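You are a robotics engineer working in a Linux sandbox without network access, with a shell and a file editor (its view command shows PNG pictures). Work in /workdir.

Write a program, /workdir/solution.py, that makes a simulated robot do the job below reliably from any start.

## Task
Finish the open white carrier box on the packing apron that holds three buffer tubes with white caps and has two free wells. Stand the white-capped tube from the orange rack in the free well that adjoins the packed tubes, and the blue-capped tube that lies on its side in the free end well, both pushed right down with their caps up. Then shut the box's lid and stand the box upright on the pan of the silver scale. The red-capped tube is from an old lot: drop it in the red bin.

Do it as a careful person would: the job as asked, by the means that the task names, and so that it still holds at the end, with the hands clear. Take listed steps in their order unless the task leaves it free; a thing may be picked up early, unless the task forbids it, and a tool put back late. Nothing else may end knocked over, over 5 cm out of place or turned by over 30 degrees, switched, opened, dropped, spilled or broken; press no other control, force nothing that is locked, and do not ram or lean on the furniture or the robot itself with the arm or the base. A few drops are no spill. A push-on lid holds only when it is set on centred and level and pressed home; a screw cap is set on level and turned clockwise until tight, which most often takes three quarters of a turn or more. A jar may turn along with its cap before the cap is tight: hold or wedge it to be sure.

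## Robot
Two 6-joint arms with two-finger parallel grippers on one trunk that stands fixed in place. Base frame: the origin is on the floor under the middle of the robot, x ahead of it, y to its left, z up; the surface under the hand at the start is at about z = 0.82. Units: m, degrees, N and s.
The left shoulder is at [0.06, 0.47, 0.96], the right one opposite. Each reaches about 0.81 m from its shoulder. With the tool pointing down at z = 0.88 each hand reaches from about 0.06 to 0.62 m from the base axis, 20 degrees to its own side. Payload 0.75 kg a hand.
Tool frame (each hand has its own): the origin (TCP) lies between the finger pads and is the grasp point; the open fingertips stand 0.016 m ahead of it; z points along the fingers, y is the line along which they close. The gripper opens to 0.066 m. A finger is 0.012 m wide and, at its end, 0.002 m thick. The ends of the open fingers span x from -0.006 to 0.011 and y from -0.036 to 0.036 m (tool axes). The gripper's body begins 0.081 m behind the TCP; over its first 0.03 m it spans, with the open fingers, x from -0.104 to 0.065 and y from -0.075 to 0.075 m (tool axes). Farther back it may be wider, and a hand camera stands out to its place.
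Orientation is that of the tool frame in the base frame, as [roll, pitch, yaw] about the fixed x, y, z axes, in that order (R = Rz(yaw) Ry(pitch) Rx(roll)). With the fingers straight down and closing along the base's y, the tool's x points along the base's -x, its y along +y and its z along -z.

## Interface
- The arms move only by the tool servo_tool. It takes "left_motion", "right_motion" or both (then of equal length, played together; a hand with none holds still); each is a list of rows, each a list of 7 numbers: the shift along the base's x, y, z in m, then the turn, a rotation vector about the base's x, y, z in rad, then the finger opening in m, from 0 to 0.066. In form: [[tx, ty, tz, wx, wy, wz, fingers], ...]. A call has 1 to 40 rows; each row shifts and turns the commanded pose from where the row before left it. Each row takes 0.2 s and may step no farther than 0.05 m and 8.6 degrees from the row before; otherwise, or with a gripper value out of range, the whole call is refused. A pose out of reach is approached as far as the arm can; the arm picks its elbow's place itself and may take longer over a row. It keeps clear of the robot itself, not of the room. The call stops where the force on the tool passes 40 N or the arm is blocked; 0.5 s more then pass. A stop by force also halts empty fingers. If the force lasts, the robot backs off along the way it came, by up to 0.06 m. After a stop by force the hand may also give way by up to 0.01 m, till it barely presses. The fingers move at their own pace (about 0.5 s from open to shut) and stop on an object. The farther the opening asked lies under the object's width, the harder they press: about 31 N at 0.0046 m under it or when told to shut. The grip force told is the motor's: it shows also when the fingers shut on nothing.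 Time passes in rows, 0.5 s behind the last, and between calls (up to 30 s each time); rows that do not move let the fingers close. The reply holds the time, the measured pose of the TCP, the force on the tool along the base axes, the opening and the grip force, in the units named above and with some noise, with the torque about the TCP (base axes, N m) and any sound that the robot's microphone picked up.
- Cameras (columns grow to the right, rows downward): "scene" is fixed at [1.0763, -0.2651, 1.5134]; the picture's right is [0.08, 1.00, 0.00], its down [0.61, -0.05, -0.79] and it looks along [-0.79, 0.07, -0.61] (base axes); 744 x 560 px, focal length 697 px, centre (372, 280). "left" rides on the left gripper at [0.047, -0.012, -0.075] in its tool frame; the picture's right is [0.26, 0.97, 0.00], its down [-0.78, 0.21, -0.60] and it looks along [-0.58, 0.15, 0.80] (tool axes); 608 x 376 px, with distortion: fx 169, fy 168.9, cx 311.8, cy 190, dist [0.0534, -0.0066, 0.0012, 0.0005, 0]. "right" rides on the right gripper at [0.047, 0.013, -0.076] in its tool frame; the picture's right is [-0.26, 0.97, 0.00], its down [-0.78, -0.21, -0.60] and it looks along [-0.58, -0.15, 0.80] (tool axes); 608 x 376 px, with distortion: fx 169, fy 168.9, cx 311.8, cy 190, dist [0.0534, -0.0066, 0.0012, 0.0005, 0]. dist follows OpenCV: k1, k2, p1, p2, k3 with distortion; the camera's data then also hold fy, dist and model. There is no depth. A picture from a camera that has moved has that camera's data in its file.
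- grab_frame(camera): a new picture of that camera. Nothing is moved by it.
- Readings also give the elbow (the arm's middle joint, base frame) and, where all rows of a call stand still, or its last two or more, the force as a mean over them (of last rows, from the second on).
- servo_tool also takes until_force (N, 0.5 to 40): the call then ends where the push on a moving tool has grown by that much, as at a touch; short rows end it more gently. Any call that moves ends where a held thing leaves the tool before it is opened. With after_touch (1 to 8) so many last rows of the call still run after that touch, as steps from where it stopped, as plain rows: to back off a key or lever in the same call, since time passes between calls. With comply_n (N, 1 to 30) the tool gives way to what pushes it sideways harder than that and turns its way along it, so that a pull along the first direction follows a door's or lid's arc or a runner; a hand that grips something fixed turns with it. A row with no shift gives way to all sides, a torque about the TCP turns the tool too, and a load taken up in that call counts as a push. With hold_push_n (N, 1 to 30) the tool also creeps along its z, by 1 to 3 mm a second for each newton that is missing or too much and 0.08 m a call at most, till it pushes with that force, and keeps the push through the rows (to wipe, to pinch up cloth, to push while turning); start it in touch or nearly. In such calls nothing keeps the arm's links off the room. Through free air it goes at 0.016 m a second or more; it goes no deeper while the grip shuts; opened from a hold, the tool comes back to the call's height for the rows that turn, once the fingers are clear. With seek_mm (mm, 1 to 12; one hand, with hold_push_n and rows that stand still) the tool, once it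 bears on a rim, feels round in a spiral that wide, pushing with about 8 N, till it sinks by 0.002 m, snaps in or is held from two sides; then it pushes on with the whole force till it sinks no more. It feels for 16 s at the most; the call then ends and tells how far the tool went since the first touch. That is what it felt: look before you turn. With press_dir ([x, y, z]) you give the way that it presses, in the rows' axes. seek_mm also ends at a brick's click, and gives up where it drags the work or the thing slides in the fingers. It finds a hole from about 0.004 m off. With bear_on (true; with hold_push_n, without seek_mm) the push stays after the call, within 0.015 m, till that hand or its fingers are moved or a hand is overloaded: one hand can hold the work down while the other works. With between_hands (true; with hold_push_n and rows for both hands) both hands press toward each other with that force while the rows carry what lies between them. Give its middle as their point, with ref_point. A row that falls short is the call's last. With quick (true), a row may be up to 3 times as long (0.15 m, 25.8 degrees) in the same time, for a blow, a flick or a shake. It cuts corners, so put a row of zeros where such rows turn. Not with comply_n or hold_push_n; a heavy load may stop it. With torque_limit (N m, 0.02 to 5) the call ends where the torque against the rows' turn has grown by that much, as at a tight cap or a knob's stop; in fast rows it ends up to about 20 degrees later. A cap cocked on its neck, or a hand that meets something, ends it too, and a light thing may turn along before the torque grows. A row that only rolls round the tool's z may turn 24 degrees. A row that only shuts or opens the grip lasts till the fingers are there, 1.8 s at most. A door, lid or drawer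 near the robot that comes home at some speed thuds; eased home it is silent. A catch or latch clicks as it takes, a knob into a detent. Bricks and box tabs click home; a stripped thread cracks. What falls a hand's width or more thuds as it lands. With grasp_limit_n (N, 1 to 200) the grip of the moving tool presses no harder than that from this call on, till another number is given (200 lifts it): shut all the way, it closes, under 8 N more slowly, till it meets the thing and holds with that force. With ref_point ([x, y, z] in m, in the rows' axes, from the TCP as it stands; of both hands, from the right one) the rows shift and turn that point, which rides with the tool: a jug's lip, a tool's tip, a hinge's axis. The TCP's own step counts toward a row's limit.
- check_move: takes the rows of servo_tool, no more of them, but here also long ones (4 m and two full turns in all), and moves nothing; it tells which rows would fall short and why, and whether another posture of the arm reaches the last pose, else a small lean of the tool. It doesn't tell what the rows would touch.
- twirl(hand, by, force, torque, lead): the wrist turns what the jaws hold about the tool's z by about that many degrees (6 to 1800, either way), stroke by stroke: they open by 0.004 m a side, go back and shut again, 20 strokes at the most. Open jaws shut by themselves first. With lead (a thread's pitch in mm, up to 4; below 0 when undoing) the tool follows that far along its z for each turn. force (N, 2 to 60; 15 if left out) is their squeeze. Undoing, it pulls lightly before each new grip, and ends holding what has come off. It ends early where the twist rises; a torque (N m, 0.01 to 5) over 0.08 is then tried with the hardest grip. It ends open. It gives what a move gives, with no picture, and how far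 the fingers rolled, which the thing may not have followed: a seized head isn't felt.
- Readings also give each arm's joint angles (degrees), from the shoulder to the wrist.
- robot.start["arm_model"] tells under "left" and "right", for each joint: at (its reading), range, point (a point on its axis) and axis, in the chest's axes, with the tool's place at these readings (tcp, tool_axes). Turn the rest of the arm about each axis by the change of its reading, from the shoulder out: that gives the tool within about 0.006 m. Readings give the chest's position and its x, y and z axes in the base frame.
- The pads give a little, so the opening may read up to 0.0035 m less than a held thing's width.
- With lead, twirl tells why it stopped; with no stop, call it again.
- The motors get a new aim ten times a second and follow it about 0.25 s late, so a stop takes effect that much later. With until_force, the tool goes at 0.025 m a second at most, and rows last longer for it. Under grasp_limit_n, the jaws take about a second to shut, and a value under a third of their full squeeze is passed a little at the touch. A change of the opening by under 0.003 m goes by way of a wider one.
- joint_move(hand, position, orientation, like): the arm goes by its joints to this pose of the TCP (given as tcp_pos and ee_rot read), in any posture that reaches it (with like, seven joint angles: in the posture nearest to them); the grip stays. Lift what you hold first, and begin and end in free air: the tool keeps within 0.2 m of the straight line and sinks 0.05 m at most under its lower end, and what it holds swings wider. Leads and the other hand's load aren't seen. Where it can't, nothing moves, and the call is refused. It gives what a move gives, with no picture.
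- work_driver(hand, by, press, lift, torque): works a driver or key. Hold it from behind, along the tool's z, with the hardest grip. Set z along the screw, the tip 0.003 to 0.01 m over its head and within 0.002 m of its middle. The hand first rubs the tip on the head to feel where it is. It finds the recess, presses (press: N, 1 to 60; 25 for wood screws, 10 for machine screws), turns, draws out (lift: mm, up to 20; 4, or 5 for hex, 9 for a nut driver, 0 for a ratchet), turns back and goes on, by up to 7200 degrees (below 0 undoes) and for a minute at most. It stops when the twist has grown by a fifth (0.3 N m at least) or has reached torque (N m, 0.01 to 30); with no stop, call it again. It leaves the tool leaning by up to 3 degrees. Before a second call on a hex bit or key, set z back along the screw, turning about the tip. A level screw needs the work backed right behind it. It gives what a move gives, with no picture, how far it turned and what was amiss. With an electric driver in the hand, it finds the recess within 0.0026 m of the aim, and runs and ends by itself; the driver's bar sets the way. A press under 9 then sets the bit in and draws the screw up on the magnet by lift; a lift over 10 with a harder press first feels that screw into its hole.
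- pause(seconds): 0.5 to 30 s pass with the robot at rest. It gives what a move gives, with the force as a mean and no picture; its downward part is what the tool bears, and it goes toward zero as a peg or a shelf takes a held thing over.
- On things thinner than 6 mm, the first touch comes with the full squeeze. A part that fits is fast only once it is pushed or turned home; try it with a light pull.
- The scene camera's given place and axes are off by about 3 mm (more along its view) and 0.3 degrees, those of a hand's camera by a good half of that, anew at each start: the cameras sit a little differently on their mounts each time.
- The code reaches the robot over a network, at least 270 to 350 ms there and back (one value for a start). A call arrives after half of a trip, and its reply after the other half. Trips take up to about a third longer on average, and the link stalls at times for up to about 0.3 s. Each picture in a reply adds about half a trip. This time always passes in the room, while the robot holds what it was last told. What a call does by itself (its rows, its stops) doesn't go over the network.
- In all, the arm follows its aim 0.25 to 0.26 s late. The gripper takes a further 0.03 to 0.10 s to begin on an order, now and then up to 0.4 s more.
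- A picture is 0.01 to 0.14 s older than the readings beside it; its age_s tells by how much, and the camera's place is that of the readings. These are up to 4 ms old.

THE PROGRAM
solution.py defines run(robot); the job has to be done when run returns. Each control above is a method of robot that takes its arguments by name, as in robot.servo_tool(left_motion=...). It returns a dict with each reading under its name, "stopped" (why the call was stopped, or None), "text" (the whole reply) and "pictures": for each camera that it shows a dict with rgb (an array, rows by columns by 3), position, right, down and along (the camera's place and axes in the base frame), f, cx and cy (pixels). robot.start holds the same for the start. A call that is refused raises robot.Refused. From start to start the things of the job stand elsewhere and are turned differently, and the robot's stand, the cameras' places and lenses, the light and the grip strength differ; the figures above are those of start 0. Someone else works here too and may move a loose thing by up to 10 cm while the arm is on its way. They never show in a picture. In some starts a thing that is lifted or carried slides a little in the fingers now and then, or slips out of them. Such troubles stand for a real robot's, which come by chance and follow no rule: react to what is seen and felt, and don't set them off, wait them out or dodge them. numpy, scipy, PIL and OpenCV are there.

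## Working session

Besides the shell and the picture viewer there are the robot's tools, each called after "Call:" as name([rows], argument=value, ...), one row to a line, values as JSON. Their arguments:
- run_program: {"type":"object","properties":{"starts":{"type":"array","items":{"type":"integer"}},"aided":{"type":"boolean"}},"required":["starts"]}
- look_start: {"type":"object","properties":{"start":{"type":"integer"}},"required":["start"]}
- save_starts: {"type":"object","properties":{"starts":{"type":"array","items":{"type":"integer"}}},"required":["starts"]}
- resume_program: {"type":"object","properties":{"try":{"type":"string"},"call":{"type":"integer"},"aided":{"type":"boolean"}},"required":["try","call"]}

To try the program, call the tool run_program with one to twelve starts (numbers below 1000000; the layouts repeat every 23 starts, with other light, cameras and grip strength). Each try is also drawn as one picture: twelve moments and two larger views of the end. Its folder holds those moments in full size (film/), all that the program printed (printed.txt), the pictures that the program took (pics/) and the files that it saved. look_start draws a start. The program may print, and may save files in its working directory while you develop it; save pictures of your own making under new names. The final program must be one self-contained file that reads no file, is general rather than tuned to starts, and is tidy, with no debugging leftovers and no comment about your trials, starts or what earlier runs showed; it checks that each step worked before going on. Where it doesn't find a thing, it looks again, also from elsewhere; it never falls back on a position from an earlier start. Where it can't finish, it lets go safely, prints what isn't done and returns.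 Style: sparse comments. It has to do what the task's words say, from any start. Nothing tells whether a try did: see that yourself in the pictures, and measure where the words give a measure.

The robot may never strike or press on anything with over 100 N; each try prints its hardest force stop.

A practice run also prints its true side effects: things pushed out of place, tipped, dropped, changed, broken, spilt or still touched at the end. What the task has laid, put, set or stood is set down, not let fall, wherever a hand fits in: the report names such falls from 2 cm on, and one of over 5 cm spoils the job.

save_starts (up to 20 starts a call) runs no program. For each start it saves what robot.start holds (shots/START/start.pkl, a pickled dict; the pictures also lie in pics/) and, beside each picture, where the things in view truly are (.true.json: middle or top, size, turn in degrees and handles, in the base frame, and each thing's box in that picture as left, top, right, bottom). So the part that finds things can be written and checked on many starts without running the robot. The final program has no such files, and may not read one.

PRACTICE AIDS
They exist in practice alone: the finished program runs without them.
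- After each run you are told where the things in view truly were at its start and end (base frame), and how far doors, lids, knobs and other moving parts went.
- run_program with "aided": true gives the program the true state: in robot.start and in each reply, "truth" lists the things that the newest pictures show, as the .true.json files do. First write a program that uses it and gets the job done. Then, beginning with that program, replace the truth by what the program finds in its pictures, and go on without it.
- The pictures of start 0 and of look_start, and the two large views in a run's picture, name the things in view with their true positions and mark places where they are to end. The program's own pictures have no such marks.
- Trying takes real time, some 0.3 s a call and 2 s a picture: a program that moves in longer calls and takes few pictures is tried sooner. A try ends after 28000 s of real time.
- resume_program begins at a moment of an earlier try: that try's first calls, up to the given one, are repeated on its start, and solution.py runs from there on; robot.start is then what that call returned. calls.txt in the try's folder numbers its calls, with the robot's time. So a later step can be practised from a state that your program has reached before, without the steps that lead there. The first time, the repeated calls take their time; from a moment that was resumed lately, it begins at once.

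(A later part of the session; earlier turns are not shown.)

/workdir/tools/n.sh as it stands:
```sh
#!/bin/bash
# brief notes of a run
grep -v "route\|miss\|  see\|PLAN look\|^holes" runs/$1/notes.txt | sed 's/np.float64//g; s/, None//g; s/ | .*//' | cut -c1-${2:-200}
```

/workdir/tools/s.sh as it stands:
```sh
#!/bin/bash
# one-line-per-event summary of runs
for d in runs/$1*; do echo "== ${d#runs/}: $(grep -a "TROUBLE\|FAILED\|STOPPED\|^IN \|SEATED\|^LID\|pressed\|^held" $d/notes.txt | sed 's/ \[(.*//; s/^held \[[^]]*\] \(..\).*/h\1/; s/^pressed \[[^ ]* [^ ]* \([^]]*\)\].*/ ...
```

Call:
run_program(starts=[49,50,51,52,54,55,56,57,58,59], aided=true)

```text
start 49: the program ran to its end; ended at 554 s after 193 calls; force stops 0; side effects: none; picture: runs/026_start49/film.png
truly, at the start (base frame, m): packed small tube middle [0.636, -0.062, 0.846], turned -90.0 degrees; fourth well of the carrier box in dial pocket 3 top [0.4, 0.115, 0.822], turned -90.0 degrees; loose small tube middle [0.433, -0.023, 0.826], turned 0.0 degrees; last well of the carrier box in dial pocket 3 top [0.4, 0.1, 0.822], turned -90.0 degrees; box lid middle [0.417, 0.13, 0.883], turned to 120.0 degrees (shut 0.0, open 115.0); carrier box middle [0.4, 0.13, 0.845], turned -90.0 degrees; check scale pan top [0.368, -0.13, 0.838], turned -90.0 degrees; red-capped old-lot tube middle [0.53, -0.281, 0.83], turned -101.0 degrees; reject bin middle [0.298, -0.388, 0.855], turned -175.0 degrees; packed small tube middle [0.4, 0.13, 0.845], turned -16.0 degrees; packed small tube middle [0.4, 0.145, 0.845], turned -53.0 degrees; packed small tube middle [0.4, 0.16, 0.845], turned -90.0 degrees; shipping carton left flap middle [0.462, -0.919, 0.904], turned to 7.0 degrees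 (shut -90.0, open 60.0); print button middle [0.513, -0.515, 0.9], slid to -0.0 (shut 0.0, open 0.004); shipping carton front flap middle [0.414, -0.997, 0.909], turned to 6.0 degrees (shut -90.0, open 60.0); label printer plug middle [0.602, -0.678, 0.872], turned -90.0 degrees
truly, at the end (base frame, m): fourth well of the carrier box in dial pocket 3 top [0.369, -0.148, 0.84], turned -81.0 degrees; last well of the carrier box in dial pocket 3 top [0.372, -0.163, 0.84], turned -81.0 degrees; box lid middle [0.365, -0.134, 0.889], turned to -0.0 degrees (shut 0.0, open 115.0); carrier box middle [0.367, -0.133, 0.863], turned -81.0 degrees; check scale pan top [0.368, -0.13, 0.838], turned -90.0 degrees; red-capped old-lot tube middle [0.297, -0.374, 0.83], turned -164.0 degrees; reject bin middle [0.298, -0.388, 0.855], turned -175.0 degrees; print button middle [0.513, -0.515, 0.9], slid to -0.0 (shut 0.0, open 0.004); check button middle [0.546, 0.448, 0.895], slid to -0.0 (shut 0.0, open 0.004); reset button middle [0.546, 0.577, 0.895], slid to -0.0 (shut 0.0, open 0.004); check scale tare button middle [0.292, -0.175, 0.839], slid to -0.0 (shut 0.0, open 0.002); label printer middle [0.551, -0.485, 0.857], turned -90.0 degrees; printer lid middle [0.591, -0.485, 0.902], turned to -0.0 degrees (shut 0.0, open 105.0)
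truly, parts that move: box lid turns from 0 (shut) to 115 (open) degrees: 120 at the start, -0 to 120.1 on the way, -0 at the end; shipping carton left flap turns from -90 (shut) to 60 (open) degrees: 7 at the start, 7 to 7 on the way, 7 at the end; print button slides from 0 (shut) to 4 (open) mm: -0 at the start, -0 to -0 on the way, -0 at the end; shipping carton front flap turns from -90 (shut) to 60 (open) degrees: 6 at the start, 6 to 6 on the way, 6 at the end; box lid turns from 0 (shut) to 115 (open) degrees: 120 at the start, -0 to 120.1 on the way, -0 at the end; box lid turns from 0 (shut) to 115 (open) degrees: 120 at the start, 120 to 120 on the way, 120 at the end; check scale tare button slides from 0 (shut) to 2 (open) mm: -0 at the start, -0 to -0 on the way, -0 at the end; check button slides from 0 (shut) to 4 (open) mm: -0 at the start, -0 to -0 on the way, -0 at the end

start 50: the program ran to its end; ended at 524 s after 168 calls; force stops 0; side effects: none; picture: runs/026_start50/film.png
truly, at the start (base frame, m): packed small tube middle [0.636, -0.062, 0.846], turned -90.0 degrees; fourth well of the carrier box in dial pocket 3 top [0.4, 0.115, 0.822], turned -90.0 degrees; loose small tube middle [0.433, -0.023, 0.826], turned 0.0 degrees; last well of the carrier box in dial pocket 3 top [0.4, 0.1, 0.822], turned -90.0 degrees; box lid middle [0.417, 0.13, 0.883], turned to 120.0 degrees (shut 0.0, open 115.0); carrier box middle [0.4, 0.13, 0.845], turned -90.0 degrees; check scale pan top [0.368, -0.13, 0.838], turned -90.0 degrees; red-capped old-lot tube middle [0.53, -0.281, 0.83], turned -101.0 degrees; reject bin middle [0.368, -0.348, 0.855], turned -4.0 degrees; check scale tare button middle [0.292, -0.175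, 0.839], slid to -0.0 (shut 0.0, open 0.002); check scale middle [0.35, -0.13, 0.829], turned -90.0 degrees; packed small tube middle [0.4, 0.13, 0.845], turned -16.0 degrees; packed small tube middle [0.4, 0.145, 0.845], turned -53.0 degrees; packed small tube middle [0.4, 0.16, 0.845], turned -90.0 degrees; box lid middle [0.567, 0.05, 0.889], turned to 120.0 degrees (shut 0.0, open 115.0); carrier box middle [0.55, 0.05, 0.851], turned -90.0 degrees
truly, at the end (base frame, m): fourth well of the carrier box in dial pocket 3 top [0.368, -0.145, 0.84], turned -82.0 degrees; last well of the carrier box in dial pocket 3 top [0.37, -0.16, 0.84], turned -82.0 degrees; box lid middle [0.363, -0.131, 0.889], turned to -0.0 degrees (shut 0.0, open 115.0); carrier box middle [0.366, -0.13, 0.863], turned -82.0 degrees; check scale pan top [0.368, -0.13, 0.838], turned -90.0 degrees; red-capped old-lot tube middle [0.379, -0.347, 0.83], turned 154.0 degrees; reject bin middle [0.368, -0.348, 0.855], turned -4.0 degrees; print button middle [0.513, -0.515, 0.9], slid to -0.0 (shut 0.0, open 0.004); check button middle [0.546, 0.449, 0.895], slid to -0.0 (shut 0.0, open 0.004); index button middle [0.546, 0.513, 0.895], slid to -0.0 (shut 0.0, open 0.004); reset button middle [0.546, 0.577, 0.895], slid to -0.0 (shut 0.0, open 0.004); emergency stop button middle [0.55, 0.641, 0.916], slid to 0.0 (shut 0.0, open 0.007); check scale tare button middle [0.292, -0.175, 0.839], slid to -0.0 (shut 0.0, open 0.002); label printer middle [0.551, -0.485, 0.857], turned -90.0 degrees; printer lid middle [0.591, -0.485, 0.902], turned to -0.0 degrees (shut 0.0, open 105.0)
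truly, parts that move: box lid turns from 0 (shut) to 115 (open) degrees: 120 at the start, 120 to 120 on the way, 120 at the end; check scale tare button slides from 0 (shut) to 2 (open) mm: -0 at the start, -0 to -0 on the way, -0 at the end; box lid turns from 0 (shut) to 115 (open) degrees: 120 at the start, 120 to 120 on the way, 120 at the end; index button slides from 0 (shut) to 4 (open) mm: -0 at the start, -0 to -0 on the way, -0 at the end; box lid turns from 0 (shut) to 115 (open) degrees: 120 at the start, -0 to 120.1 on the way, -0 at the end; print button slides from 0 (shut) to 4 (open) mm: -0 at the start, -0 to -0 on the way, -0 at the end; check button slides from 0 (shut) to 4 (open) mm: -0 at the start, -0 to -0 on the way, -0 at the end; reset button slides from 0 (shut) to 4 (open) mm: -0 at the start, -0 to -0 on the way, -0 at the end

start 51: the program ran to its end; ended at 845 s after 341 calls; force stops 0; side effects: none; picture: runs/026_start51/film.png
truly, at the start (base frame, m): packed small tube middle [0.636, -0.062, 0.846], turned -90.0 degrees; fourth well of the carrier box in dial pocket 3 top [0.4, 0.115, 0.822], turned -90.0 degrees; loose small tube middle [0.433, -0.023, 0.826], turned 0.0 degrees; last well of the carrier box in dial pocket 3 top [0.4, 0.1, 0.822], turned -90.0 degrees; box lid middle [0.417, 0.13, 0.883], turned to 120.0 degrees (shut 0.0, open 115.0); carrier box middle [0.4, 0.13, 0.845], turned -90.0 degrees; check scale pan top [0.368, -0.13, 0.838], turned -90.0 degrees; red-capped old-lot tube middle [0.53, -0.281, 0.83], turned -101.0 degrees; reject bin middle [0.274, -0.382, 0.855], turned 9.0 degrees; check scale tare button middle [0.292, -0.175, 0.839], slid to -0.0 (shut 0.0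, open 0.002); check scale middle [0.35, -0.13, 0.829], turned -90.0 degrees; packed small tube middle [0.4, 0.13, 0.845], turned -16.0 degrees; packed small tube middle [0.4, 0.145, 0.845], turned -53.0 degrees; packed small tube middle [0.4, 0.16, 0.845], turned -90.0 degrees; box lid middle [0.567, 0.05, 0.889], turned to 120.0 degrees (shut 0.0, open 115.0); carrier box middle [0.55, 0.05, 0.851], turned -90.0 degrees
truly, at the end (base frame, m): fourth well of the carrier box in dial pocket 3 top [0.372, -0.146, 0.84], turned -80.0 degrees; last well of the carrier box in dial pocket 3 top [0.374, -0.161, 0.84], turned -80.0 degrees; box lid middle [0.367, -0.132, 0.889], turned to -0.0 degrees (shut 0.0, open 115.0); carrier box middle [0.369, -0.131, 0.863], turned -80.0 degrees; check scale pan top [0.368, -0.13, 0.838], turned -90.0 degrees; red-capped old-lot tube middle [0.273, -0.375, 0.83], turned -170.0 degrees; reject bin middle [0.274, -0.382, 0.855], turned 9.0 degrees; print button middle [0.513, -0.515, 0.9], slid to -0.0 (shut 0.0, open 0.004); check button middle [0.546, 0.449, 0.895], slid to -0.0 (shut 0.0, open 0.004); index button middle [0.546, 0.513, 0.895], slid to -0.0 (shut 0.0, open 0.004); reset button middle [0.546, 0.577, 0.895], slid to -0.0 (shut 0.0, open 0.004); emergency stop button middle [0.55, 0.641, 0.916], slid to 0.0 (shut 0.0, open 0.007); check scale tare button middle [0.292, -0.175, 0.839], slid to -0.0 (shut 0.0, open 0.002); printer lid middle [0.591, -0.485, 0.902], turned to -0.0 degrees (shut 0.0, open 105.0); label printer middle [0.551, -0.485, 0.857], turned -90.0 degrees
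truly, parts that move: box lid turns from 0 (shut) to 115 (open) degrees: 120 at the start, -0 to 120 on the way, -0 at the end; check scale tare button slides from 0 (shut) to 2 (open) mm: -0 at the start, -0 to -0 on the way, -0 at the end; box lid turns from 0 (shut) to 115 (open) degrees: 120 at the start, 120 to 120 on the way, 120 at the end; print button slides from 0 (shut) to 4 (open) mm: -0 at the start, -0 to -0 on the way, -0 at the end; check button slides from 0 (shut) to 4 (open) mm: -0 at the start, -0 to -0 on the way, -0 at the end; top drawer slides from 0 (shut) to 340 (open) mm: 0 at the start, 0 to 0 on the way, 0 at the end; box lid turns from 0 (shut) to 115 (open) degrees: 120 at the start, -0 to 120.7 on the way, -0 at the end; index button slides from 0 (shut) to 4 (open) mm: -0 at the start, -0 to -0 on the way, -0 at the end

start 52: the program ran to its end; ended at 557 s after 183 calls; force stops 0; side effects: none; picture: runs/026_start52/film.png
truly, at the start (base frame, m): packed small tube middle [0.636, -0.062, 0.846], turned -90.0 degrees; fourth well of the carrier box in dial pocket 3 top [0.4, 0.115, 0.822], turned -90.0 degrees; loose small tube middle [0.433, -0.023, 0.826], turned 0.0 degrees; last well of the carrier box in dial pocket 3 top [0.4, 0.1, 0.822], turned -90.0 degrees; box lid middle [0.417, 0.13, 0.883], turned to 120.0 degrees (shut 0.0, open 115.0); carrier box middle [0.4, 0.13, 0.845], turned -90.0 degrees; check scale pan top [0.368, -0.13, 0.838], turned -90.0 degrees; red-capped old-lot tube middle [0.53, -0.281, 0.83], turned -101.0 degrees; reject bin middle [0.301, -0.421, 0.855], turned 95.0 degrees; packed small tube middle [0.4, 0.13, 0.845], turned -16.0 degrees; packed small tube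 middle [0.4, 0.145, 0.845], turned -53.0 degrees; packed small tube middle [0.4, 0.16, 0.845], turned -90.0 degrees; check scale tare button middle [0.292, -0.175, 0.839], slid to -0.0 (shut 0.0, open 0.002); check scale middle [0.35, -0.13, 0.829], turned -90.0 degrees; box lid middle [0.567, 0.05, 0.889], turned to 120.0 degrees (shut 0.0, open 115.0); carrier box middle [0.55, 0.05, 0.851], turned -90.0 degrees
truly, at the end (base frame, m): fourth well of the carrier box in dial pocket 3 top [0.371, -0.147, 0.84], turned -80.0 degrees; last well of the carrier box in dial pocket 3 top [0.374, -0.162, 0.84], turned -80.0 degrees; box lid middle [0.367, -0.133, 0.889], turned to -0.0 degrees (shut 0.0, open 115.0); carrier box middle [0.369, -0.132, 0.863], turned -80.0 degrees; check scale pan top [0.368, -0.13, 0.838], turned -90.0 degrees; red-capped old-lot tube middle [0.296, -0.422, 0.83], turned 91.0 degrees; reject bin middle [0.301, -0.421, 0.855], turned 95.0 degrees; print button middle [0.513, -0.515, 0.9], slid to -0.0 (shut 0.0, open 0.004); check scale tare button middle [0.292, -0.175, 0.839], slid to -0.0 (shut 0.0, open 0.002); printer lid middle [0.591, -0.485, 0.902], turned to -0.0 degrees (shut 0.0, open 105.0); label printer middle [0.551, -0.485, 0.857], turned -90.0 degrees
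truly, parts that move: box lid turns from 0 (shut) to 115 (open) degrees: 120 at the start, 120 to 120 on the way, 120 at the end; check scale tare button slides from 0 (shut) to 2 (open) mm: -0 at the start, -0 to -0 on the way, -0 at the end; box lid turns from 0 (shut) to 115 (open) degrees: 120 at the start, 120 to 120 on the way, 120 at the end; print button slides from 0 (shut) to 4 (open) mm: -0 at the start, -0 to -0 on the way, -0 at the end; top drawer slides from 0 (shut) to 340 (open) mm: 0 at the start, 0 to 0 on the way, 0 at the end; box lid turns from 0 (shut) to 115 (open) degrees: 120 at the start, -0 to 120.1 on the way, -0 at the end; check button slides from 0 (shut) to 4 (open) mm: -0 at the start, -0 to -0 on the way, -0 at the end; emergency stop button slides from 0 (shut) to 7 (open) mm: 0 at the start, 0 to 0 on the way, 0 at the end

start 54: the program ran to its end; ended at 521 s after 167 calls; force stops 0; side effects: none; picture: runs/026_start54/film.png
truly, at the start (base frame, m): packed small tube middle [0.636, -0.112, 0.846], turned -90.0 degrees; fourth well of the carrier box in dial pocket 3 top [0.4, 0.065, 0.822], turned -90.0 degrees; loose small tube middle [0.433, -0.073, 0.826], turned 0.0 degrees; last well of the carrier box in dial pocket 3 top [0.4, 0.05, 0.822], turned -90.0 degrees; box lid middle [0.417, 0.08, 0.883], turned to 120.0 degrees (shut 0.0, open 115.0); carrier box middle [0.4, 0.08, 0.845], turned -90.0 degrees; check scale pan top [0.368, -0.18, 0.838], turned -90.0 degrees; red-capped old-lot tube middle [0.53, -0.331, 0.83], turned -101.0 degrees; reject bin middle [0.283, -0.355, 0.855], turned -67.0 degrees; check scale tare button middle [0.292, -0.225, 0.839], slid to -0.0 (shut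 0.0, open 0.002); check scale middle [0.35, -0.18, 0.829], turned -90.0 degrees; packed small tube middle [0.4, 0.08, 0.845], turned -16.0 degrees; packed small tube middle [0.4, 0.095, 0.845], turned -53.0 degrees; packed small tube middle [0.4, 0.11, 0.845], turned -90.0 degrees; box lid middle [0.567, 0.0, 0.889], turned to 120.0 degrees (shut 0.0, open 115.0); carrier box middle [0.55, 0.0, 0.851], turned -90.0 degrees
truly, at the end (base frame, m): fourth well of the carrier box in dial pocket 3 top [0.37, -0.165, 0.84], turned 90.0 degrees; last well of the carrier box in dial pocket 3 top [0.37, -0.15, 0.84], turned 90.0 degrees; box lid middle [0.372, -0.18, 0.889], turned to -0.0 degrees (shut 0.0, open 115.0); carrier box middle [0.37, -0.18, 0.863], turned 90.0 degrees; check scale pan top [0.368, -0.18, 0.838], turned -90.0 degrees; red-capped old-lot tube middle [0.272, -0.357, 0.83], turned -50.0 degrees; reject bin middle [0.283, -0.355, 0.855], turned -67.0 degrees; print button middle [0.513, -0.565, 0.9], slid to -0.0 (shut 0.0, open 0.004); check scale tare button middle [0.292, -0.225, 0.839], slid to -0.0 (shut 0.0, open 0.002); index button middle [0.546, 0.463, 0.895], slid to -0.0 (shut 0.0, open 0.004); reset button middle [0.546, 0.527, 0.895], slid to -0.0 (shut 0.0, open 0.004); check button middle [0.546, 0.399, 0.895], slid to -0.0 (shut 0.0, open 0.004); emergency stop button middle [0.55, 0.591, 0.916], slid to 0.0 (shut 0.0, open 0.007); label printer middle [0.551, -0.535, 0.857], turned -90.0 degrees; printer lid middle [0.591, -0.535, 0.902], turned to -0.0 degrees (shut 0.0, open 105.0); check scale middle [0.35, -0.18, 0.829], turned -90.0 degrees
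truly, parts that move: box lid turns from 0 (shut) to 115 (open) degrees: 120 at the start, 30.5 to 120 on the way, 30.5 at the end; check scale tare button slides from 0 (shut) to 2 (open) mm: -0 at the start, -0 to -0 on the way, -0 at the end; box lid turns from 0 (shut) to 115 (open) degrees: 120 at the start, 120 to 120 on the way, 120 at the end; check button slides from 0 (shut) to 4 (open) mm: -0 at the start, -0 to -0 on the way, -0 at the end; index button slides from 0 (shut) to 4 (open) mm: -0 at the start, -0 to -0 on the way, -0 at the end; box lid turns from 0 (shut) to 115 (open) degrees: 120 at the start, -0 to 120 on the way, -0 at the end; reset button slides from 0 (shut) to 4 (open) mm: -0 at the start, -0 to -0 on the way, -0 at the end; emergency stop button slides from 0 (shut) to 7 (open) mm: 0 at the start, 0 to 0 on the way, 0 at the end

start 55: the program ran to its end; ended at 564 s after 190 calls; force stops 0; side effects: none; picture: runs/026_start55/film.png
truly, at the start (base frame, m): packed small tube middle [0.636, -0.062, 0.846], turned -90.0 degrees; fourth well of the carrier box in dial pocket 3 top [0.4, 0.115, 0.822], turned -90.0 degrees; loose small tube middle [0.433, -0.023, 0.826], turned 0.0 degrees; last well of the carrier box in dial pocket 3 top [0.4, 0.1, 0.822], turned -90.0 degrees; box lid middle [0.417, 0.13, 0.883], turned to 120.0 degrees (shut 0.0, open 115.0); carrier box middle [0.4, 0.13, 0.845], turned -90.0 degrees; check scale pan top [0.368, -0.13, 0.838], turned -90.0 degrees; red-capped old-lot tube middle [0.53, -0.281, 0.83], turned -101.0 degrees; reject bin middle [0.316, -0.396, 0.855], turned -27.0 degrees; check scale tare button middle [0.292, -0.175, 0.839], slid to -0.0 (shut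 0.0, open 0.002); packed small tube middle [0.4, 0.13, 0.845], turned -16.0 degrees; packed small tube middle [0.4, 0.145, 0.845], turned -53.0 degrees; packed small tube middle [0.4, 0.16, 0.845], turned -90.0 degrees; check scale middle [0.35, -0.13, 0.829], turned -90.0 degrees; box lid middle [0.567, 0.05, 0.889], turned to 120.0 degrees (shut 0.0, open 115.0); carrier box middle [0.55, 0.05, 0.851], turned -90.0 degrees
truly, at the end (base frame, m): fourth well of the carrier box in dial pocket 3 top [0.37, -0.147, 0.84], turned -80.0 degrees; last well of the carrier box in dial pocket 3 top [0.372, -0.162, 0.84], turned -80.0 degrees; box lid middle [0.365, -0.133, 0.889], turned to -0.0 degrees (shut 0.0, open 115.0); carrier box middle [0.367, -0.132, 0.863], turned -80.0 degrees; check scale pan top [0.368, -0.13, 0.838], turned -90.0 degrees; red-capped old-lot tube middle [0.298, -0.417, 0.83], turned -23.0 degrees; reject bin middle [0.316, -0.396, 0.855], turned -27.0 degrees; print button middle [0.513, -0.515, 0.9], slid to -0.0 (shut 0.0, open 0.004); index button middle [0.546, 0.513, 0.895], slid to -0.0 (shut 0.0, open 0.004); check button middle [0.546, 0.449, 0.895], slid to -0.0 (shut 0.0, open 0.004); reset button middle [0.546, 0.577, 0.895], slid to -0.0 (shut 0.0, open 0.004); emergency stop button middle [0.55, 0.641, 0.916], slid to 0.0 (shut 0.0, open 0.007); check scale tare button middle [0.292, -0.175, 0.839], slid to -0.0 (shut 0.0, open 0.002); printer lid middle [0.591, -0.485, 0.902], turned to -0.0 degrees (shut 0.0, open 105.0); label printer middle [0.551, -0.485, 0.857], turned -90.0 degrees
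truly, parts that move: box lid turns from 0 (shut) to 115 (open) degrees: 120 at the start, 120 to 120 on the way, 120 at the end; check scale tare button slides from 0 (shut) to 2 (open) mm: -0 at the start, -0 to -0 on the way, -0 at the end; box lid turns from 0 (shut) to 115 (open) degrees: 120 at the start, 120 to 120 on the way, 120 at the end; print button slides from 0 (shut) to 4 (open) mm: -0 at the start, -0 to -0 on the way, -0 at the end; top drawer slides from 0 (shut) to 340 (open) mm: 0 at the start, 0 to 0 on the way, 0 at the end; box lid turns from 0 (shut) to 115 (open) degrees: 120 at the start, -0 to 120 on the way, -0 at the end; check button slides from 0 (shut) to 4 (open) mm: -0 at the start, -0 to -0 on the way, -0 at the end; index button slides from 0 (shut) to 4 (open) mm: -0 at the start, -0 to -0 on the way, -0 at the end

start 56: the program ran to its end; ended at 516 s after 168 calls; force stops 0; side effects: none; picture: runs/026_start56/film.png
truly, at the start (base frame, m): packed small tube middle [0.636, -0.062, 0.846], turned -90.0 degrees; fourth well of the carrier box in dial pocket 3 top [0.4, 0.115, 0.822], turned -90.0 degrees; loose small tube middle [0.433, -0.023, 0.826], turned 0.0 degrees; last well of the carrier box in dial pocket 3 top [0.4, 0.1, 0.822], turned -90.0 degrees; box lid middle [0.417, 0.13, 0.883], turned to 120.0 degrees (shut 0.0, open 115.0); carrier box middle [0.4, 0.13, 0.845], turned -90.0 degrees; check scale pan top [0.368, -0.13, 0.838], turned -90.0 degrees; red-capped old-lot tube middle [0.53, -0.281, 0.83], turned -101.0 degrees; reject bin middle [0.309, -0.387, 0.855], turned 147.0 degrees; check scale tare button middle [0.292, -0.175, 0.839], slid to -0.0 (shut 0.0, open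 0.002); check scale middle [0.35, -0.13, 0.829], turned -90.0 degrees; packed small tube middle [0.4, 0.13, 0.845], turned -16.0 degrees; packed small tube middle [0.4, 0.145, 0.845], turned -53.0 degrees; packed small tube middle [0.4, 0.16, 0.845], turned -90.0 degrees; box lid middle [0.567, 0.05, 0.889], turned to 120.0 degrees (shut 0.0, open 115.0); carrier box middle [0.55, 0.05, 0.851], turned -90.0 degrees
truly, at the end (base frame, m): fourth well of the carrier box in dial pocket 3 top [0.369, -0.149, 0.84], turned -80.0 degrees; last well of the carrier box in dial pocket 3 top [0.372, -0.163, 0.84], turned -80.0 degrees; box lid middle [0.364, -0.134, 0.889], turned to -0.0 degrees (shut 0.0, open 115.0); carrier box middle [0.366, -0.134, 0.863], turned -80.0 degrees; check scale pan top [0.368, -0.13, 0.838], turned -90.0 degrees; red-capped old-lot tube middle [0.302, -0.396, 0.83], turned -28.0 degrees; reject bin middle [0.309, -0.387, 0.855], turned 147.0 degrees; print button middle [0.513, -0.515, 0.9], slid to -0.0 (shut 0.0, open 0.004); index button middle [0.546, 0.513, 0.895], slid to -0.0 (shut 0.0, open 0.004); check button middle [0.546, 0.449, 0.895], slid to -0.0 (shut 0.0, open 0.004); reset button middle [0.546, 0.577, 0.895], slid to -0.0 (shut 0.0, open 0.004); emergency stop button middle [0.55, 0.641, 0.916], slid to 0.0 (shut 0.0, open 0.007); check scale tare button middle [0.292, -0.175, 0.839], slid to -0.0 (shut 0.0, open 0.002); label printer middle [0.551, -0.485, 0.857], turned -90.0 degrees; printer lid middle [0.591, -0.485, 0.902], turned to -0.0 degrees (shut 0.0, open 105.0)
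truly, parts that move: box lid turns from 0 (shut) to 115 (open) degrees: 120 at the start, 70.9 to 120.1 on the way, 70.9 at the end; check scale tare button slides from 0 (shut) to 2 (open) mm: -0 at the start, -0 to -0 on the way, -0 at the end; box lid turns from 0 (shut) to 115 (open) degrees: 120 at the start, 120 to 120 on the way, 120 at the end; top drawer slides from 0 (shut) to 340 (open) mm: 0 at the start, 0 to 0 on the way, 0 at the end; box lid turns from 0 (shut) to 115 (open) degrees: 120 at the start, -0 to 120.1 on the way, -0 at the end; print button slides from 0 (shut) to 4 (open) mm: -0 at the start, -0 to -0 on the way, -0 at the end; index button slides from 0 (shut) to 4 (open) mm: -0 at the start, -0 to -0 on the way, -0 at the end; reset button slides from 0 (shut) to 4 (open) mm: -0 at the start, -0 to -0 on the way, -0 at the end

start 57: the program ran to its end; ended at 539 s after 184 calls; force stops 0; side effects: none; picture: runs/026_start57/film.png
truly, at the start (base frame, m): packed small tube middle [0.636, -0.062, 0.846], turned -90.0 degrees; fourth well of the carrier box in dial pocket 3 top [0.4, 0.115, 0.822], turned -90.0 degrees; loose small tube middle [0.433, -0.023, 0.826], turned 0.0 degrees; last well of the carrier box in dial pocket 3 top [0.4, 0.1, 0.822], turned -90.0 degrees; box lid middle [0.417, 0.13, 0.883], turned to 120.0 degrees (shut 0.0, open 115.0); carrier box middle [0.4, 0.13, 0.845], turned -90.0 degrees; check scale pan top [0.368, -0.13, 0.838], turned -90.0 degrees; red-capped old-lot tube middle [0.53, -0.281, 0.83], turned -101.0 degrees; reject bin middle [0.363, -0.379, 0.855], turned -75.0 degrees; check scale tare button middle [0.292, -0.175, 0.839], slid to -0.0 (shut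 0.0, open 0.002); check scale middle [0.35, -0.13, 0.829], turned -90.0 degrees; packed small tube middle [0.4, 0.13, 0.845], turned -16.0 degrees; packed small tube middle [0.4, 0.145, 0.845], turned -53.0 degrees; packed small tube middle [0.4, 0.16, 0.845], turned -90.0 degrees; box lid middle [0.567, 0.05, 0.889], turned to 120.0 degrees (shut 0.0, open 115.0); carrier box middle [0.55, 0.05, 0.851], turned -90.0 degrees
truly, at the end (base frame, m): fourth well of the carrier box in dial pocket 3 top [0.371, -0.146, 0.84], turned -80.0 degrees; last well of the carrier box in dial pocket 3 top [0.373, -0.16, 0.84], turned -80.0 degrees; box lid middle [0.366, -0.131, 0.889], turned to -0.0 degrees (shut 0.0, open 115.0); carrier box middle [0.368, -0.131, 0.863], turned -80.0 degrees; check scale pan top [0.368, -0.13, 0.838], turned -90.0 degrees; red-capped old-lot tube middle [0.341, -0.384, 0.83], turned -71.0 degrees; reject bin middle [0.363, -0.379, 0.855], turned -75.0 degrees; print button middle [0.513, -0.515, 0.9], slid to -0.0 (shut 0.0, open 0.004); check button middle [0.546, 0.449, 0.895], slid to -0.0 (shut 0.0, open 0.004); index button middle [0.546, 0.513, 0.895], slid to -0.0 (shut 0.0, open 0.004); reset button middle [0.546, 0.577, 0.895], slid to -0.0 (shut 0.0, open 0.004); emergency stop button middle [0.55, 0.641, 0.916], slid to 0.0 (shut 0.0, open 0.007); check scale tare button middle [0.292, -0.175, 0.839], slid to -0.0 (shut 0.0, open 0.002); printer lid middle [0.591, -0.485, 0.902], turned to -0.0 degrees (shut 0.0, open 105.0); label printer middle [0.551, -0.485, 0.857], turned -90.0 degrees
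truly, parts that move: box lid turns from 0 (shut) to 115 (open) degrees: 120 at the start, 120 to 120 on the way, 120 at the end; check scale tare button slides from 0 (shut) to 2 (open) mm: -0 at the start, -0 to -0 on the way, -0 at the end; box lid turns from 0 (shut) to 115 (open) degrees: 120 at the start, 120 to 120 on the way, 120 at the end; box lid turns from 0 (shut) to 115 (open) degrees: 120 at the start, -0 to 120.1 on the way, -0 at the end; check button slides from 0 (shut) to 4 (open) mm: -0 at the start, -0 to -0 on the way, -0 at the end; index button slides from 0 (shut) to 4 (open) mm: -0 at the start, -0 to -0 on the way, -0 at the end; print button slides from 0 (shut) to 4 (open) mm: -0 at the start, -0 to -0 on the way, -0 at the end; reset button slides from 0 (shut) to 4 (open) mm: -0 at the start, -0 to -0 on the way, -0 at the end

start 58: the program ran to its end; ended at 589 s after 203 calls; force stops 0; side effects: none; picture: runs/026_start58/film.png
truly, at the start (base frame, m): packed small tube middle [0.636, -0.062, 0.846], turned -90.0 degrees; fourth well of the carrier box in dial pocket 3 top [0.4, 0.115, 0.822], turned -90.0 degrees; loose small tube middle [0.433, -0.023, 0.826], turned 0.0 degrees; last well of the carrier box in dial pocket 3 top [0.4, 0.1, 0.822], turned -90.0 degrees; box lid middle [0.417, 0.13, 0.883], turned to 120.0 degrees (shut 0.0, open 115.0); carrier box middle [0.4, 0.13, 0.845], turned -90.0 degrees; check scale pan top [0.368, -0.13, 0.838], turned -90.0 degrees; red-capped old-lot tube middle [0.53, -0.281, 0.83], turned -101.0 degrees; reject bin middle [0.33, -0.304, 0.855], turned 10.0 degrees; check scale tare button middle [0.292, -0.175, 0.839], slid to -0.0 (shut 0.0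, open 0.002); check scale middle [0.35, -0.13, 0.829], turned -90.0 degrees; packed small tube middle [0.4, 0.13, 0.845], turned -16.0 degrees; packed small tube middle [0.4, 0.145, 0.845], turned -53.0 degrees; packed small tube middle [0.4, 0.16, 0.845], turned -90.0 degrees; box lid middle [0.567, 0.05, 0.889], turned to 120.0 degrees (shut 0.0, open 115.0); carrier box middle [0.55, 0.05, 0.851], turned -90.0 degrees
truly, at the end (base frame, m): fourth well of the carrier box in dial pocket 3 top [0.371, -0.146, 0.84], turned -80.0 degrees; last well of the carrier box in dial pocket 3 top [0.374, -0.161, 0.84], turned -80.0 degrees; box lid middle [0.366, -0.132, 0.889], turned to -0.0 degrees (shut 0.0, open 115.0); carrier box middle [0.368, -0.131, 0.863], turned -80.0 degrees; check scale pan top [0.368, -0.13, 0.838], turned -90.0 degrees; red-capped old-lot tube middle [0.356, -0.283, 0.83], turned -159.0 degrees; reject bin middle [0.33, -0.304, 0.855], turned 10.0 degrees; print button middle [0.513, -0.515, 0.9], slid to -0.0 (shut 0.0, open 0.004); check scale tare button middle [0.292, -0.175, 0.839], slid to -0.0 (shut 0.0, open 0.002); printer lid middle [0.591, -0.485, 0.902], turned to -0.0 degrees (shut 0.0, open 105.0); label printer middle [0.551, -0.485, 0.857], turned -90.0 degrees
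truly, parts that move: box lid turns from 0 (shut) to 115 (open) degrees: 120 at the start, 120 to 120.1 on the way, 120.1 at the end; check scale tare button slides from 0 (shut) to 2 (open) mm: -0 at the start, -0 to -0 on the way, -0 at the end; box lid turns from 0 (shut) to 115 (open) degrees: 120 at the start, 120 to 120 on the way, 120 at the end; top drawer slides from 0 (shut) to 340 (open) mm: 0 at the start, 0 to 0 on the way, 0 at the end; print button slides from 0 (shut) to 4 (open) mm: -0 at the start, -0 to -0 on the way, -0 at the end; box lid turns from 0 (shut) to 115 (open) degrees: 120 at the start, -0 to 120.1 on the way, -0 at the end; reset button slides from 0 (shut) to 4 (open) mm: -0 at the start, -0 to -0 on the way, -0 at the end; printer lid turns from 0 (shut) to 105 (open) degrees: -0 at the start, -0 to -0 on the way, -0 at the end

start 59: the program ran to its end; ended at 498 s after 166 calls; force stops 0; side effects: none; picture: runs/026_start59/film.png
truly, at the start (base frame, m): packed small tube middle [0.636, -0.112, 0.846], turned -90.0 degrees; fourth well of the carrier box in dial pocket 3 top [0.4, 0.065, 0.822], turned -90.0 degrees; loose small tube middle [0.433, -0.073, 0.826], turned 0.0 degrees; last well of the carrier box in dial pocket 3 top [0.4, 0.05, 0.822], turned -90.0 degrees; box lid middle [0.417, 0.08, 0.883], turned to 120.0 degrees (shut 0.0, open 115.0); carrier box middle [0.4, 0.08, 0.845], turned -90.0 degrees; check scale pan top [0.368, -0.18, 0.838], turned -90.0 degrees; red-capped old-lot tube middle [0.53, -0.331, 0.83], turned -101.0 degrees; reject bin middle [0.299, -0.353, 0.855], turned -76.0 degrees; check scale tare button middle [0.292, -0.225, 0.839], slid to -0.0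 (shut 0.0, open 0.002); check scale middle [0.35, -0.18, 0.829], turned -90.0 degrees; packed small tube middle [0.4, 0.08, 0.845], turned -16.0 degrees; packed small tube middle [0.4, 0.095, 0.845], turned -53.0 degrees; packed small tube middle [0.4, 0.11, 0.845], turned -90.0 degrees; steel tray middle [0.535, -0.335, 0.828], turned -95.0 degrees; box lid middle [0.567, 0.0, 0.889], turned to 120.0 degrees (shut 0.0, open 115.0)
truly, at the end (base frame, m): fourth well of the carrier box in dial pocket 3 top [0.37, -0.167, 0.84], turned 89.0 degrees; last well of the carrier box in dial pocket 3 top [0.371, -0.152, 0.84], turned 89.0 degrees; box lid middle [0.372, -0.182, 0.889], turned to -0.0 degrees (shut 0.0, open 115.0); carrier box middle [0.37, -0.182, 0.863], turned 89.0 degrees; check scale pan top [0.368, -0.18, 0.838], turned -90.0 degrees; red-capped old-lot tube middle [0.276, -0.358, 0.83], turned -74.0 degrees; reject bin middle [0.299, -0.353, 0.855], turned -76.0 degrees; print button middle [0.513, -0.565, 0.9], slid to -0.0 (shut 0.0, open 0.004); check scale tare button middle [0.292, -0.225, 0.839], slid to -0.0 (shut 0.0, open 0.002); reset button middle [0.546, 0.527, 0.895], slid to -0.0 (shut 0.0, open 0.004); emergency stop button middle [0.55, 0.591, 0.916], slid to 0.0 (shut 0.0, open 0.007); label printer middle [0.551, -0.535, 0.857], turned -90.0 degrees; printer lid middle [0.591, -0.535, 0.902], turned to -0.0 degrees (shut 0.0, open 105.0); check scale middle [0.35, -0.18, 0.829], turned -90.0 degrees
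truly, parts that move: box lid turns from 0 (shut) to 115 (open) degrees: 120 at the start, 0.6 to 123.3 on the way, 0.6 at the end; check scale tare button slides from 0 (shut) to 2 (open) mm: -0 at the start, -0 to -0 on the way, -0 at the end; box lid turns from 0 (shut) to 115 (open) degrees: 120 at the start, 120 to 120 on the way, 120 at the end; box lid turns from 0 (shut) to 115 (open) degrees: 120 at the start, -0 to 132 on the way, -0 at the end; reset button slides from 0 (shut) to 4 (open) mm: -0 at the start, -0 to -0 on the way, -0 at the end; emergency stop button slides from 0 (shut) to 7 (open) mm: 0 at the start, 0 to 0 on the way, 0 at the end; printer lid turns from 0 (shut) to 105 (open) degrees: -0 at the start, -0 to -0 on the way, -0 at the end; box lid turns from 0 (shut) to 115 (open) degrees: 132 at the start, 132 to 132 on the way, 132 at the end
```

```bash
cd /workdir; tools/s.sh 026; tools/n.sh 026_start51 200 | grep -a "^tip\|^IN\|PLAN\|TROUB" | cut -c1-150 | head -70
```

```text
== 026_start49: h54;in3;S0.85 tint 0.05 proud 0.8;h75;in1;S0.51 tint 0.48 proud 0.3;p53.1;LID [0.65 0.56 0.3 ];h89;bin208
== 026_start50: h55;in1;S0.82 tint 0.02 proud 0.8;h75;in1;S0.45 tint 0.43 proud -1.5;p52.2;LID [0.65 0.55 0.28];h89;bin211
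== 026_start51: h57;in11;S0.86 tint 0.02 proud 0.2;h74;in1;S0.51 tint 0.49 proud 0.7;p52.7;LID [0.63 0.54 0.27];h86;bin236
== 026_start52: h55;in3;S0.86 tint 0.00 proud 1.0;h73;in1;S0.42 tint 0.48 proud 1.1;p53.0;LID [0.61 0.51 0.26];h88;bin210
== 026_start54: h55;in1;S0.86 tint 0.02 proud 0.9;h75;in1;S0.43 tint 0.38 proud -1.2;p53.1;LID [0.67 0.57 0.3 ];h87;bin202
== 026_start55: h55;in1;S0.82 tint 0.03 proud 0.7;TROUBLE Lost('the blue-capped tube is not where it was') 69;h64;in1;S0.42 tint 0.44 proud 0.4;p52.4;LID [0.61 0.51 0.26];h87;bin210
== 026_start56: h55;in1;S0.84 tint 0.04 proud 0.8;h75;in1;S0.48 tint 0.46 proud 1.1;p52.7;LID [0.62 0.53 0.28];h89;bin210
== 026_start57: h57;in3;S0.83 tint 0.03 proud -0.9;h75;in1;S0.57 tint 0.48 proud 1.8;p52.6;LID [0.6  0.52 0.26];h88;bin224
== 026_start58: h57;in2;S0.87 tint 0.04 proud 0.1;h75;in2;S0.53 tint 0.47 proud 0.7;p52.9;LID [0.65 0.56 0.28];h88;bin216
== 026_start59: h47;in1;S0.83 tint -0.00 proud 0.5;h76;in2;S0.43 tint 0.51 proud 0.1;p52.7;LID [0.6  0.5  0.25];h86;bin222
PLAN take the white-capped tube 0.74 ['right', 'h50 l55', '']
PLAN put the white-capped tube in 0.43 [30]
tip [-2.9 -3.3 61.8] [-2.8  0.5] held [4.6 -0.0 10.3] [([0.396, 0.112, 0.904], 5, -105.0)] [([0.4, 0.13, 0.845], 0, -90.0), ([0.417, 0.13, 0.883], 120
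PLAN watch the box 0.44 ['', -100, 50, -135, 0.16]
tip [0.8 1.2 64.2] [-4.6 -1.5] held [5.5 -0.0 10.0] [([0.399, 0.116, 0.907], 5, -105.0)] [([0.4, 0.13, 0.845], 0, -90.0), ([0.417, 0.13, 0.883], 120.0
tip [0.5 0.2 46.1] [-2.9  0. ] held [5.5 -0.0 10.0] [([0.4, 0.115, 0.889], 3, -105.0)] [([0.4, 0.13, 0.845], 0, -90.0), ([0.417, 0.13, 0.883], 120.0)]
tip [-0.1 0.1 35.5] [-2.6 -0.1] held [5.5 -0.0 10.0] [([0.399, 0.115, 0.878], 3, -106.0)] [([0.4, 0.13, 0.845], 0, -90.0), ([0.417, 0.13, 0.883], 120.
tip [0.8 0.4 33.9] [-3.3  0. ] held [5.5 -0.1 10.0] [([0.4, 0.116, 0.877], 4, -105.0)] [([0.4, 0.131, 0.845], 0, -90.0), ([0.418, 0.131, 0.883], 120.0
tip [0.5 0.2 59.0] [-3.1 -0.2] held [5.6 -0.1 10.2] [([0.4, 0.116, 0.902], 4, -105.0)] [([0.4, 0.131, 0.845], 0, -90.0), ([0.417, 0.131, 0.883], 120.1
tip [0.6 -0.3 43.7] [-2.9 -0. ] held [5.5 -0.1 10.0] [([0.4, 0.115, 0.887], 3, -106.0)] [([0.4, 0.131, 0.845], 0, -90.0), ([0.417, 0.131, 0.883], 120.
tip [0.2 0.2 35.3] [-2.8  0. ] held [5.5 -0.1 10.1] [([0.4, 0.116, 0.878], 3, -105.0)] [([0.4, 0.131, 0.845], 0, -90.0), ([0.417, 0.131, 0.883], 120.1
tip [0.8 0.3 34.1] [-3.3 -0.7] held [5.5 -0.1 10.1] [([0.401, 0.117, 0.877], 4, -105.0)] [([0.401, 0.132, 0.845], 0, -90.0), ([0.418, 0.132, 0.883], 1
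tip [1.3 1.2 57.0] [-2.8 -0. ] held [5.6 -0.1 10.3] [([0.401, 0.118, 0.9], 4, -105.0)] [([0.4, 0.131, 0.845], 0, -90.0), ([0.417, 0.132, 0.883], 120.1
tip [-0.0 -0.3 44.8] [-3.  0.] held [5.5 -0.1 10.2] [([0.399, 0.116, 0.888], 4, -105.0)] [([0.4, 0.131, 0.845], 0, -90.0), ([0.417, 0.132, 0.883], 120
tip [-0.5 -0.1 35.9] [-2.9  0.1] held [5.5 -0.1 10.1] [([0.399, 0.116, 0.879], 3, -105.0)] [([0.4, 0.131, 0.845], 0, -90.0), ([0.417, 0.132, 0.883], 1
tip [0.4 1.1 32.3] [-2.8 -0.2] held [5.4 -0.1 10.1] [([0.4, 0.118, 0.875], 4, -105.0)] [([0.4, 0.132, 0.845], 0, -90.0), ([0.417, 0.132, 0.883], 120.1
tip [-1.0 -0.2 56.6] [-2.2  0.3] held [5.6 -0.1 10.1] [([0.399, 0.117, 0.9], 3, -105.0)] [([0.4, 0.132, 0.845], 0, -90.0), ([0.417, 0.132, 0.883], 120
tip [0.3 -0.4 45.2] [-3.1 -0.1] held [5.6 -0.1 10.0] [([0.4, 0.116, 0.888], 4, -105.0)] [([0.4, 0.132, 0.845], 0, -90.0), ([0.417, 0.132, 0.883], 120.
tip [0.5 -0.6 36.7] [-2.9  0.1] held [5.5 -0.1 10.1] [([0.4, 0.116, 0.88], 4, -105.0)] [([0.4, 0.132, 0.845], 0, -90.0), ([0.417, 0.132, 0.883], 120.1
tip [1.2 -0.6 33.7] [-3.7 -0.1] held [5.5 -0.1 10.1] [([0.401, 0.117, 0.877], 5, -105.0)] [([0.4, 0.133, 0.845], 0, -89.0), ([0.418, 0.133, 0.883], 12
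tip [0.4 -0.7 59.4] [-3.1 -0.3] held [5.5 -0.1 10.0] [([0.4, 0.116, 0.902], 4, -106.0)] [([0.4, 0.132, 0.845], 0, -89.0), ([0.417, 0.132, 0.883], 120.
tip [-1.0 1.7 45.5] [-3.  -0.4] held [5.5 -0.1 10.0] [([0.399, 0.119, 0.888], 4, -105.0)] [([0.4, 0.132, 0.845], 0, -89.0), ([0.417, 0.132, 0.883], 12
tip [-0.1 2.0 36.4] [-2.9 -0.1] held [5.4 -0.1 10.0] [([0.4, 0.119, 0.879], 3, -105.0)] [([0.4, 0.131, 0.845], 0, -89.0), ([0.417, 0.132, 0.883], 120.
tip [0.2 0.8 35.8] [-2.9  0.1] held [5.4 -0.1 10.0] [([0.4, 0.117, 0.879], 3, -105.0)] [([0.4, 0.131, 0.845], 0, -89.0), ([0.417, 0.132, 0.883], 120.2
tip [2.1 1.1 34.3] [-3.3 -0.5] held [5.4 -0.1 9.9] [([0.401, 0.118, 0.877], 4, -105.0)] [([0.4, 0.132, 0.845], 0, -89.0), ([0.417, 0.133, 0.883], 120.
tip [-0.2 -1.2 54.8] [-2.2  0.8] held [5.5 -0.1 10.3] [([0.398, 0.116, 0.898], 3, -105.0)] [([0.399, 0.132, 0.845], 0, -89.0), ([0.416, 0.132, 0.883],
tip [-0.6 0.6 43.2] [-2.9  0.1] held [5.5 -0.1 10.2] [([0.397, 0.117, 0.886], 3, -105.0)] [([0.399, 0.132, 0.845], 0, -89.0), ([0.416, 0.132, 0.883], 
tip [0.2 -0.7 35.9] [-2.9 -0.1] held [5.4 -0.1 10.2] [([0.398, 0.116, 0.879], 3, -105.0)] [([0.398, 0.132, 0.845], 0, -90.0), ([0.415, 0.132, 0.883], 
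tip [-1.3 -1.2 33.4] [-2.8  0.2] held [5.4 -0.1 10.2] [([0.396, 0.115, 0.876], 3, -105.0)] [([0.398, 0.131, 0.845], 0, -90.0), ([0.415, 0.131, 0.883],
tip [0.5 -1.9 34.6] [-2.9  0.1] held [5.4 -0.1 10.2] [([0.397, 0.115, 0.877], 3, -105.0)] [([0.397, 0.132, 0.845], 0, -90.0), ([0.415, 0.132, 0.883], 
tip [0.9 -1.5 34.7] [-3.  -0.2] held [5.4 -0.1 10.1] [([0.397, 0.116, 0.878], 4, -105.0)] [([0.398, 0.132, 0.845], 0, -90.0), ([0.415, 0.132, 0.883], 
tip [-1.1 0.1 59.9] [-2.4  0.2] held [5.5 -0.1 10.1] [([0.396, 0.117, 0.903], 3, -106.0)] [([0.398, 0.132, 0.845], 0, -90.0), ([0.415, 0.132, 0.883], 
tip [-0.9 -0.1 46.6] [-2.9 -0. ] held [5.6 -0.1 9.8] [([0.397, 0.117, 0.889], 4, -106.0)] [([0.398, 0.132, 0.845], 0, -90.0), ([0.415, 0.132, 0.883], 
tip [0.8 -0.4 34.0] [-2.9  0.2] held [5.5 -0.1 9.9] [([0.397, 0.117, 0.877], 4, -105.0)] [([0.397, 0.132, 0.845], 0, -90.0), ([0.415, 0.132, 0.883], 1
tip [0.8 0.7 34.7] [-3.  -0.1] held [5.5 -0.1 9.9] [([0.398, 0.118, 0.877], 4, -105.0)] [([0.397, 0.132, 0.845], 0, -90.0), ([0.414, 0.132, 0.883], 12
tip [0.9 0.6 36.0] [-2.9 -0.1] held [5.4 -0.1 9.9] [([0.397, 0.117, 0.879], 4, -106.0)] [([0.397, 0.131, 0.845], 0, -90.0), ([0.414, 0.132, 0.883], 12
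tip [2.3 0.9 33.9] [-3.4 -0.2] held [5.4 -0.1 9.9] [([0.399, 0.118, 0.877], 4, -106.0)] [([0.398, 0.132, 0.845], 0, -90.0), ([0.415, 0.132, 0.883], 12
tip [0.3 -0.3 58.4] [-2.8  0.1] held [5.6 -0.1 10.0] [([0.397, 0.117, 0.901], 4, -106.0)] [([0.398, 0.132, 0.845], 0, -90.0), ([0.415, 0.132, 0.883], 
tip [-0.3 0.3 45.1] [-2.9 -0. ] held [5.5 -0.1 9.8] [([0.396, 0.118, 0.888], 3, -106.0)] [([0.398, 0.132, 0.845], 0, -90.0), ([0.415, 0.132, 0.883], 1
tip [-1.1 1.1 35.2] [-2.8 -0. ] held [5.5 -0.1 9.8] [([0.396, 0.118, 0.878], 3, -106.0)] [([0.398, 0.132, 0.845], 0, -90.0), ([0.415, 0.132, 0.883], 1
tip [0.2 1.6 34.5] [-3.3 -0.2] held [5.5 -0.1 9.8] [([0.397, 0.12, 0.877], 4, -105.0)] [([0.398, 0.133, 0.845], 0, -90.0), ([0.415, 0.133, 0.883], 120
tip [-0.9 0.9 58.2] [-2.5 -0.1] held [5.7 -0.1 9.9] [([0.397, 0.119, 0.901], 4, -105.0)] [([0.398, 0.133, 0.845], 0, -90.0), ([0.415, 0.133, 0.883], 1
tip [0.0 -0.3 45.9] [-2.9 -0.1] held [5.6 -0.1 9.9] [([0.397, 0.118, 0.889], 4, -106.0)] [([0.398, 0.133, 0.845], 0, -90.0), ([0.415, 0.133, 0.883], 1
tip [0.6 -0.8 36.5] [-3.  -0.3] held [5.5 -0.1 9.9] [([0.398, 0.117, 0.879], 3, -106.0)] [([0.398, 0.133, 0.845], 0, -90.0), ([0.415, 0.133, 0.883], 1
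tip [1.9 -0.2 34.1] [-3.2 -0.2] held [5.5 -0.1 9.9] [([0.399, 0.118, 0.877], 4, -106.0)] [([0.398, 0.133, 0.845], 0, -90.0), ([0.415, 0.133, 0.883], 1
tip [0.2 -0.0 58.7] [-2.5  0.2] held [5.6 -0.1 10.1] [([0.397, 0.118, 0.902], 3, -106.0)] [([0.397, 0.133, 0.845], 0, -90.0), ([0.414, 0.133, 0.883], 
tip [-0.3 0.2 45.3] [-3.   0.1] held [5.5 -0.1 9.9] [([0.396, 0.118, 0.888], 3, -106.0)] [([0.397, 0.133, 0.845], 0, -90.0), ([0.414, 0.133, 0.883], 1
tip [1.2 1.4 37.4] [-2.8  0. ] held [5.5 -0.1 9.9] [([0.398, 0.119, 0.88], 3, -106.0)] [([0.397, 0.133, 0.845], 0, -90.0), ([0.414, 0.133, 0.883], 120
tip [2.7 1.5 34.6] [-3.2 -0.7] held [5.4 -0.1 9.9] [([0.4, 0.12, 0.877], 4, -106.0)] [([0.398, 0.134, 0.845], 0, -90.0), ([0.415, 0.134, 0.883], 120.6
tip [0.1 -0.6 57.1] [-2.3  0.6] held [5.5 -0.1 10.2] [([0.397, 0.118, 0.9], 3, -106.0)] [([0.398, 0.133, 0.845], 0, -90.0), ([0.415, 0.133, 0.883], 12
tip [1.6 0.2 45.5] [-3.5 -0.3] held [5.5 -0.1 10.0] [([0.398, 0.118, 0.888], 4, -106.0)] [([0.398, 0.133, 0.845], 0, -90.0), ([0.415, 0.133, 0.883], 1
tip [-0.8 0.2 35.4] [-2.9  0.1] held [5.4 -0.1 10.0] [([0.396, 0.118, 0.878], 3, -106.0)] [([0.398, 0.133, 0.845], 0, -90.0), ([0.415, 0.133, 0.883], 
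tip [-1.4 0.0 27.6] [-2.7  0.2] held [5.4 -0.1 10.0] [([0.395, 0.118, 0.87], 3, -106.0)] [([0.397, 0.133, 0.845], 0, -90.0), ([0.414, 0.133, 0.883], 1
IN after 11
PLAN take the blue-capped tube 0.43 ['right', 'h95 l14', '']
PLAN put the blue-capped tube in 0.19 [20]
tip [-2.9 0.9 65.9] [-2.5  0.3] held [2.2 0.1 13.4] [([0.392, 0.103, 0.908], 3, 36.0)] [([0.397, 0.133, 0.845], 0, -90.0), ([0.414, 0.133, 0.883], 120
PLAN watch the box 0.59 ['', -80, 50, -135, 0.16]
tip [-2.2 -0.8 57.9] [-2.9  0. ] held [3.5 0.1 12.3] [([0.394, 0.102, 0.901], 3, 35.0)] [([0.397, 0.133, 0.845], 0, -90.0), ([0.414, 0.133, 0.883], 12
tip [-1.0 1.5 47.2] [-3.3 -0.2] held [3.6 0.1 12.3] [([0.395, 0.104, 0.89], 3, 35.0)] [([0.397, 0.133, 0.845], 0, -90.0), ([0.414, 0.133, 0.883], 120.
tip [-0.1 0.4 35.5] [-2.7  0.2] held [3.6 0.1 12.2] [([0.396, 0.104, 0.879], 3, 35.0)] [([0.397, 0.133, 0.845], 0, -90.0), ([0.414, 0.133, 0.883], 120
tip [0.1 1.0 29.6] [-2.8 -0.3] held [3.6 0.1 12.1] [([0.397, 0.104, 0.873], 3, 35.0)] [([0.397, 0.133, 0.845], 0, -90.0), ([0.414, 0.133, 0.883], 120.
IN after 1
PLAN get at the lid 0.00 ['left', 'h0 l0']
PLAN carry the box 0.66 ['left', '']
PLAN reach the scale 0.10 [10]
PLAN take the red-capped tube 0.22 ['right', 'h0 l0', '']
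PLAN reach the bin 0.22 ['']
PLAN reach the bin 0.23 ['']
IN BIN 236 4480 0.971875 0.76733226
```

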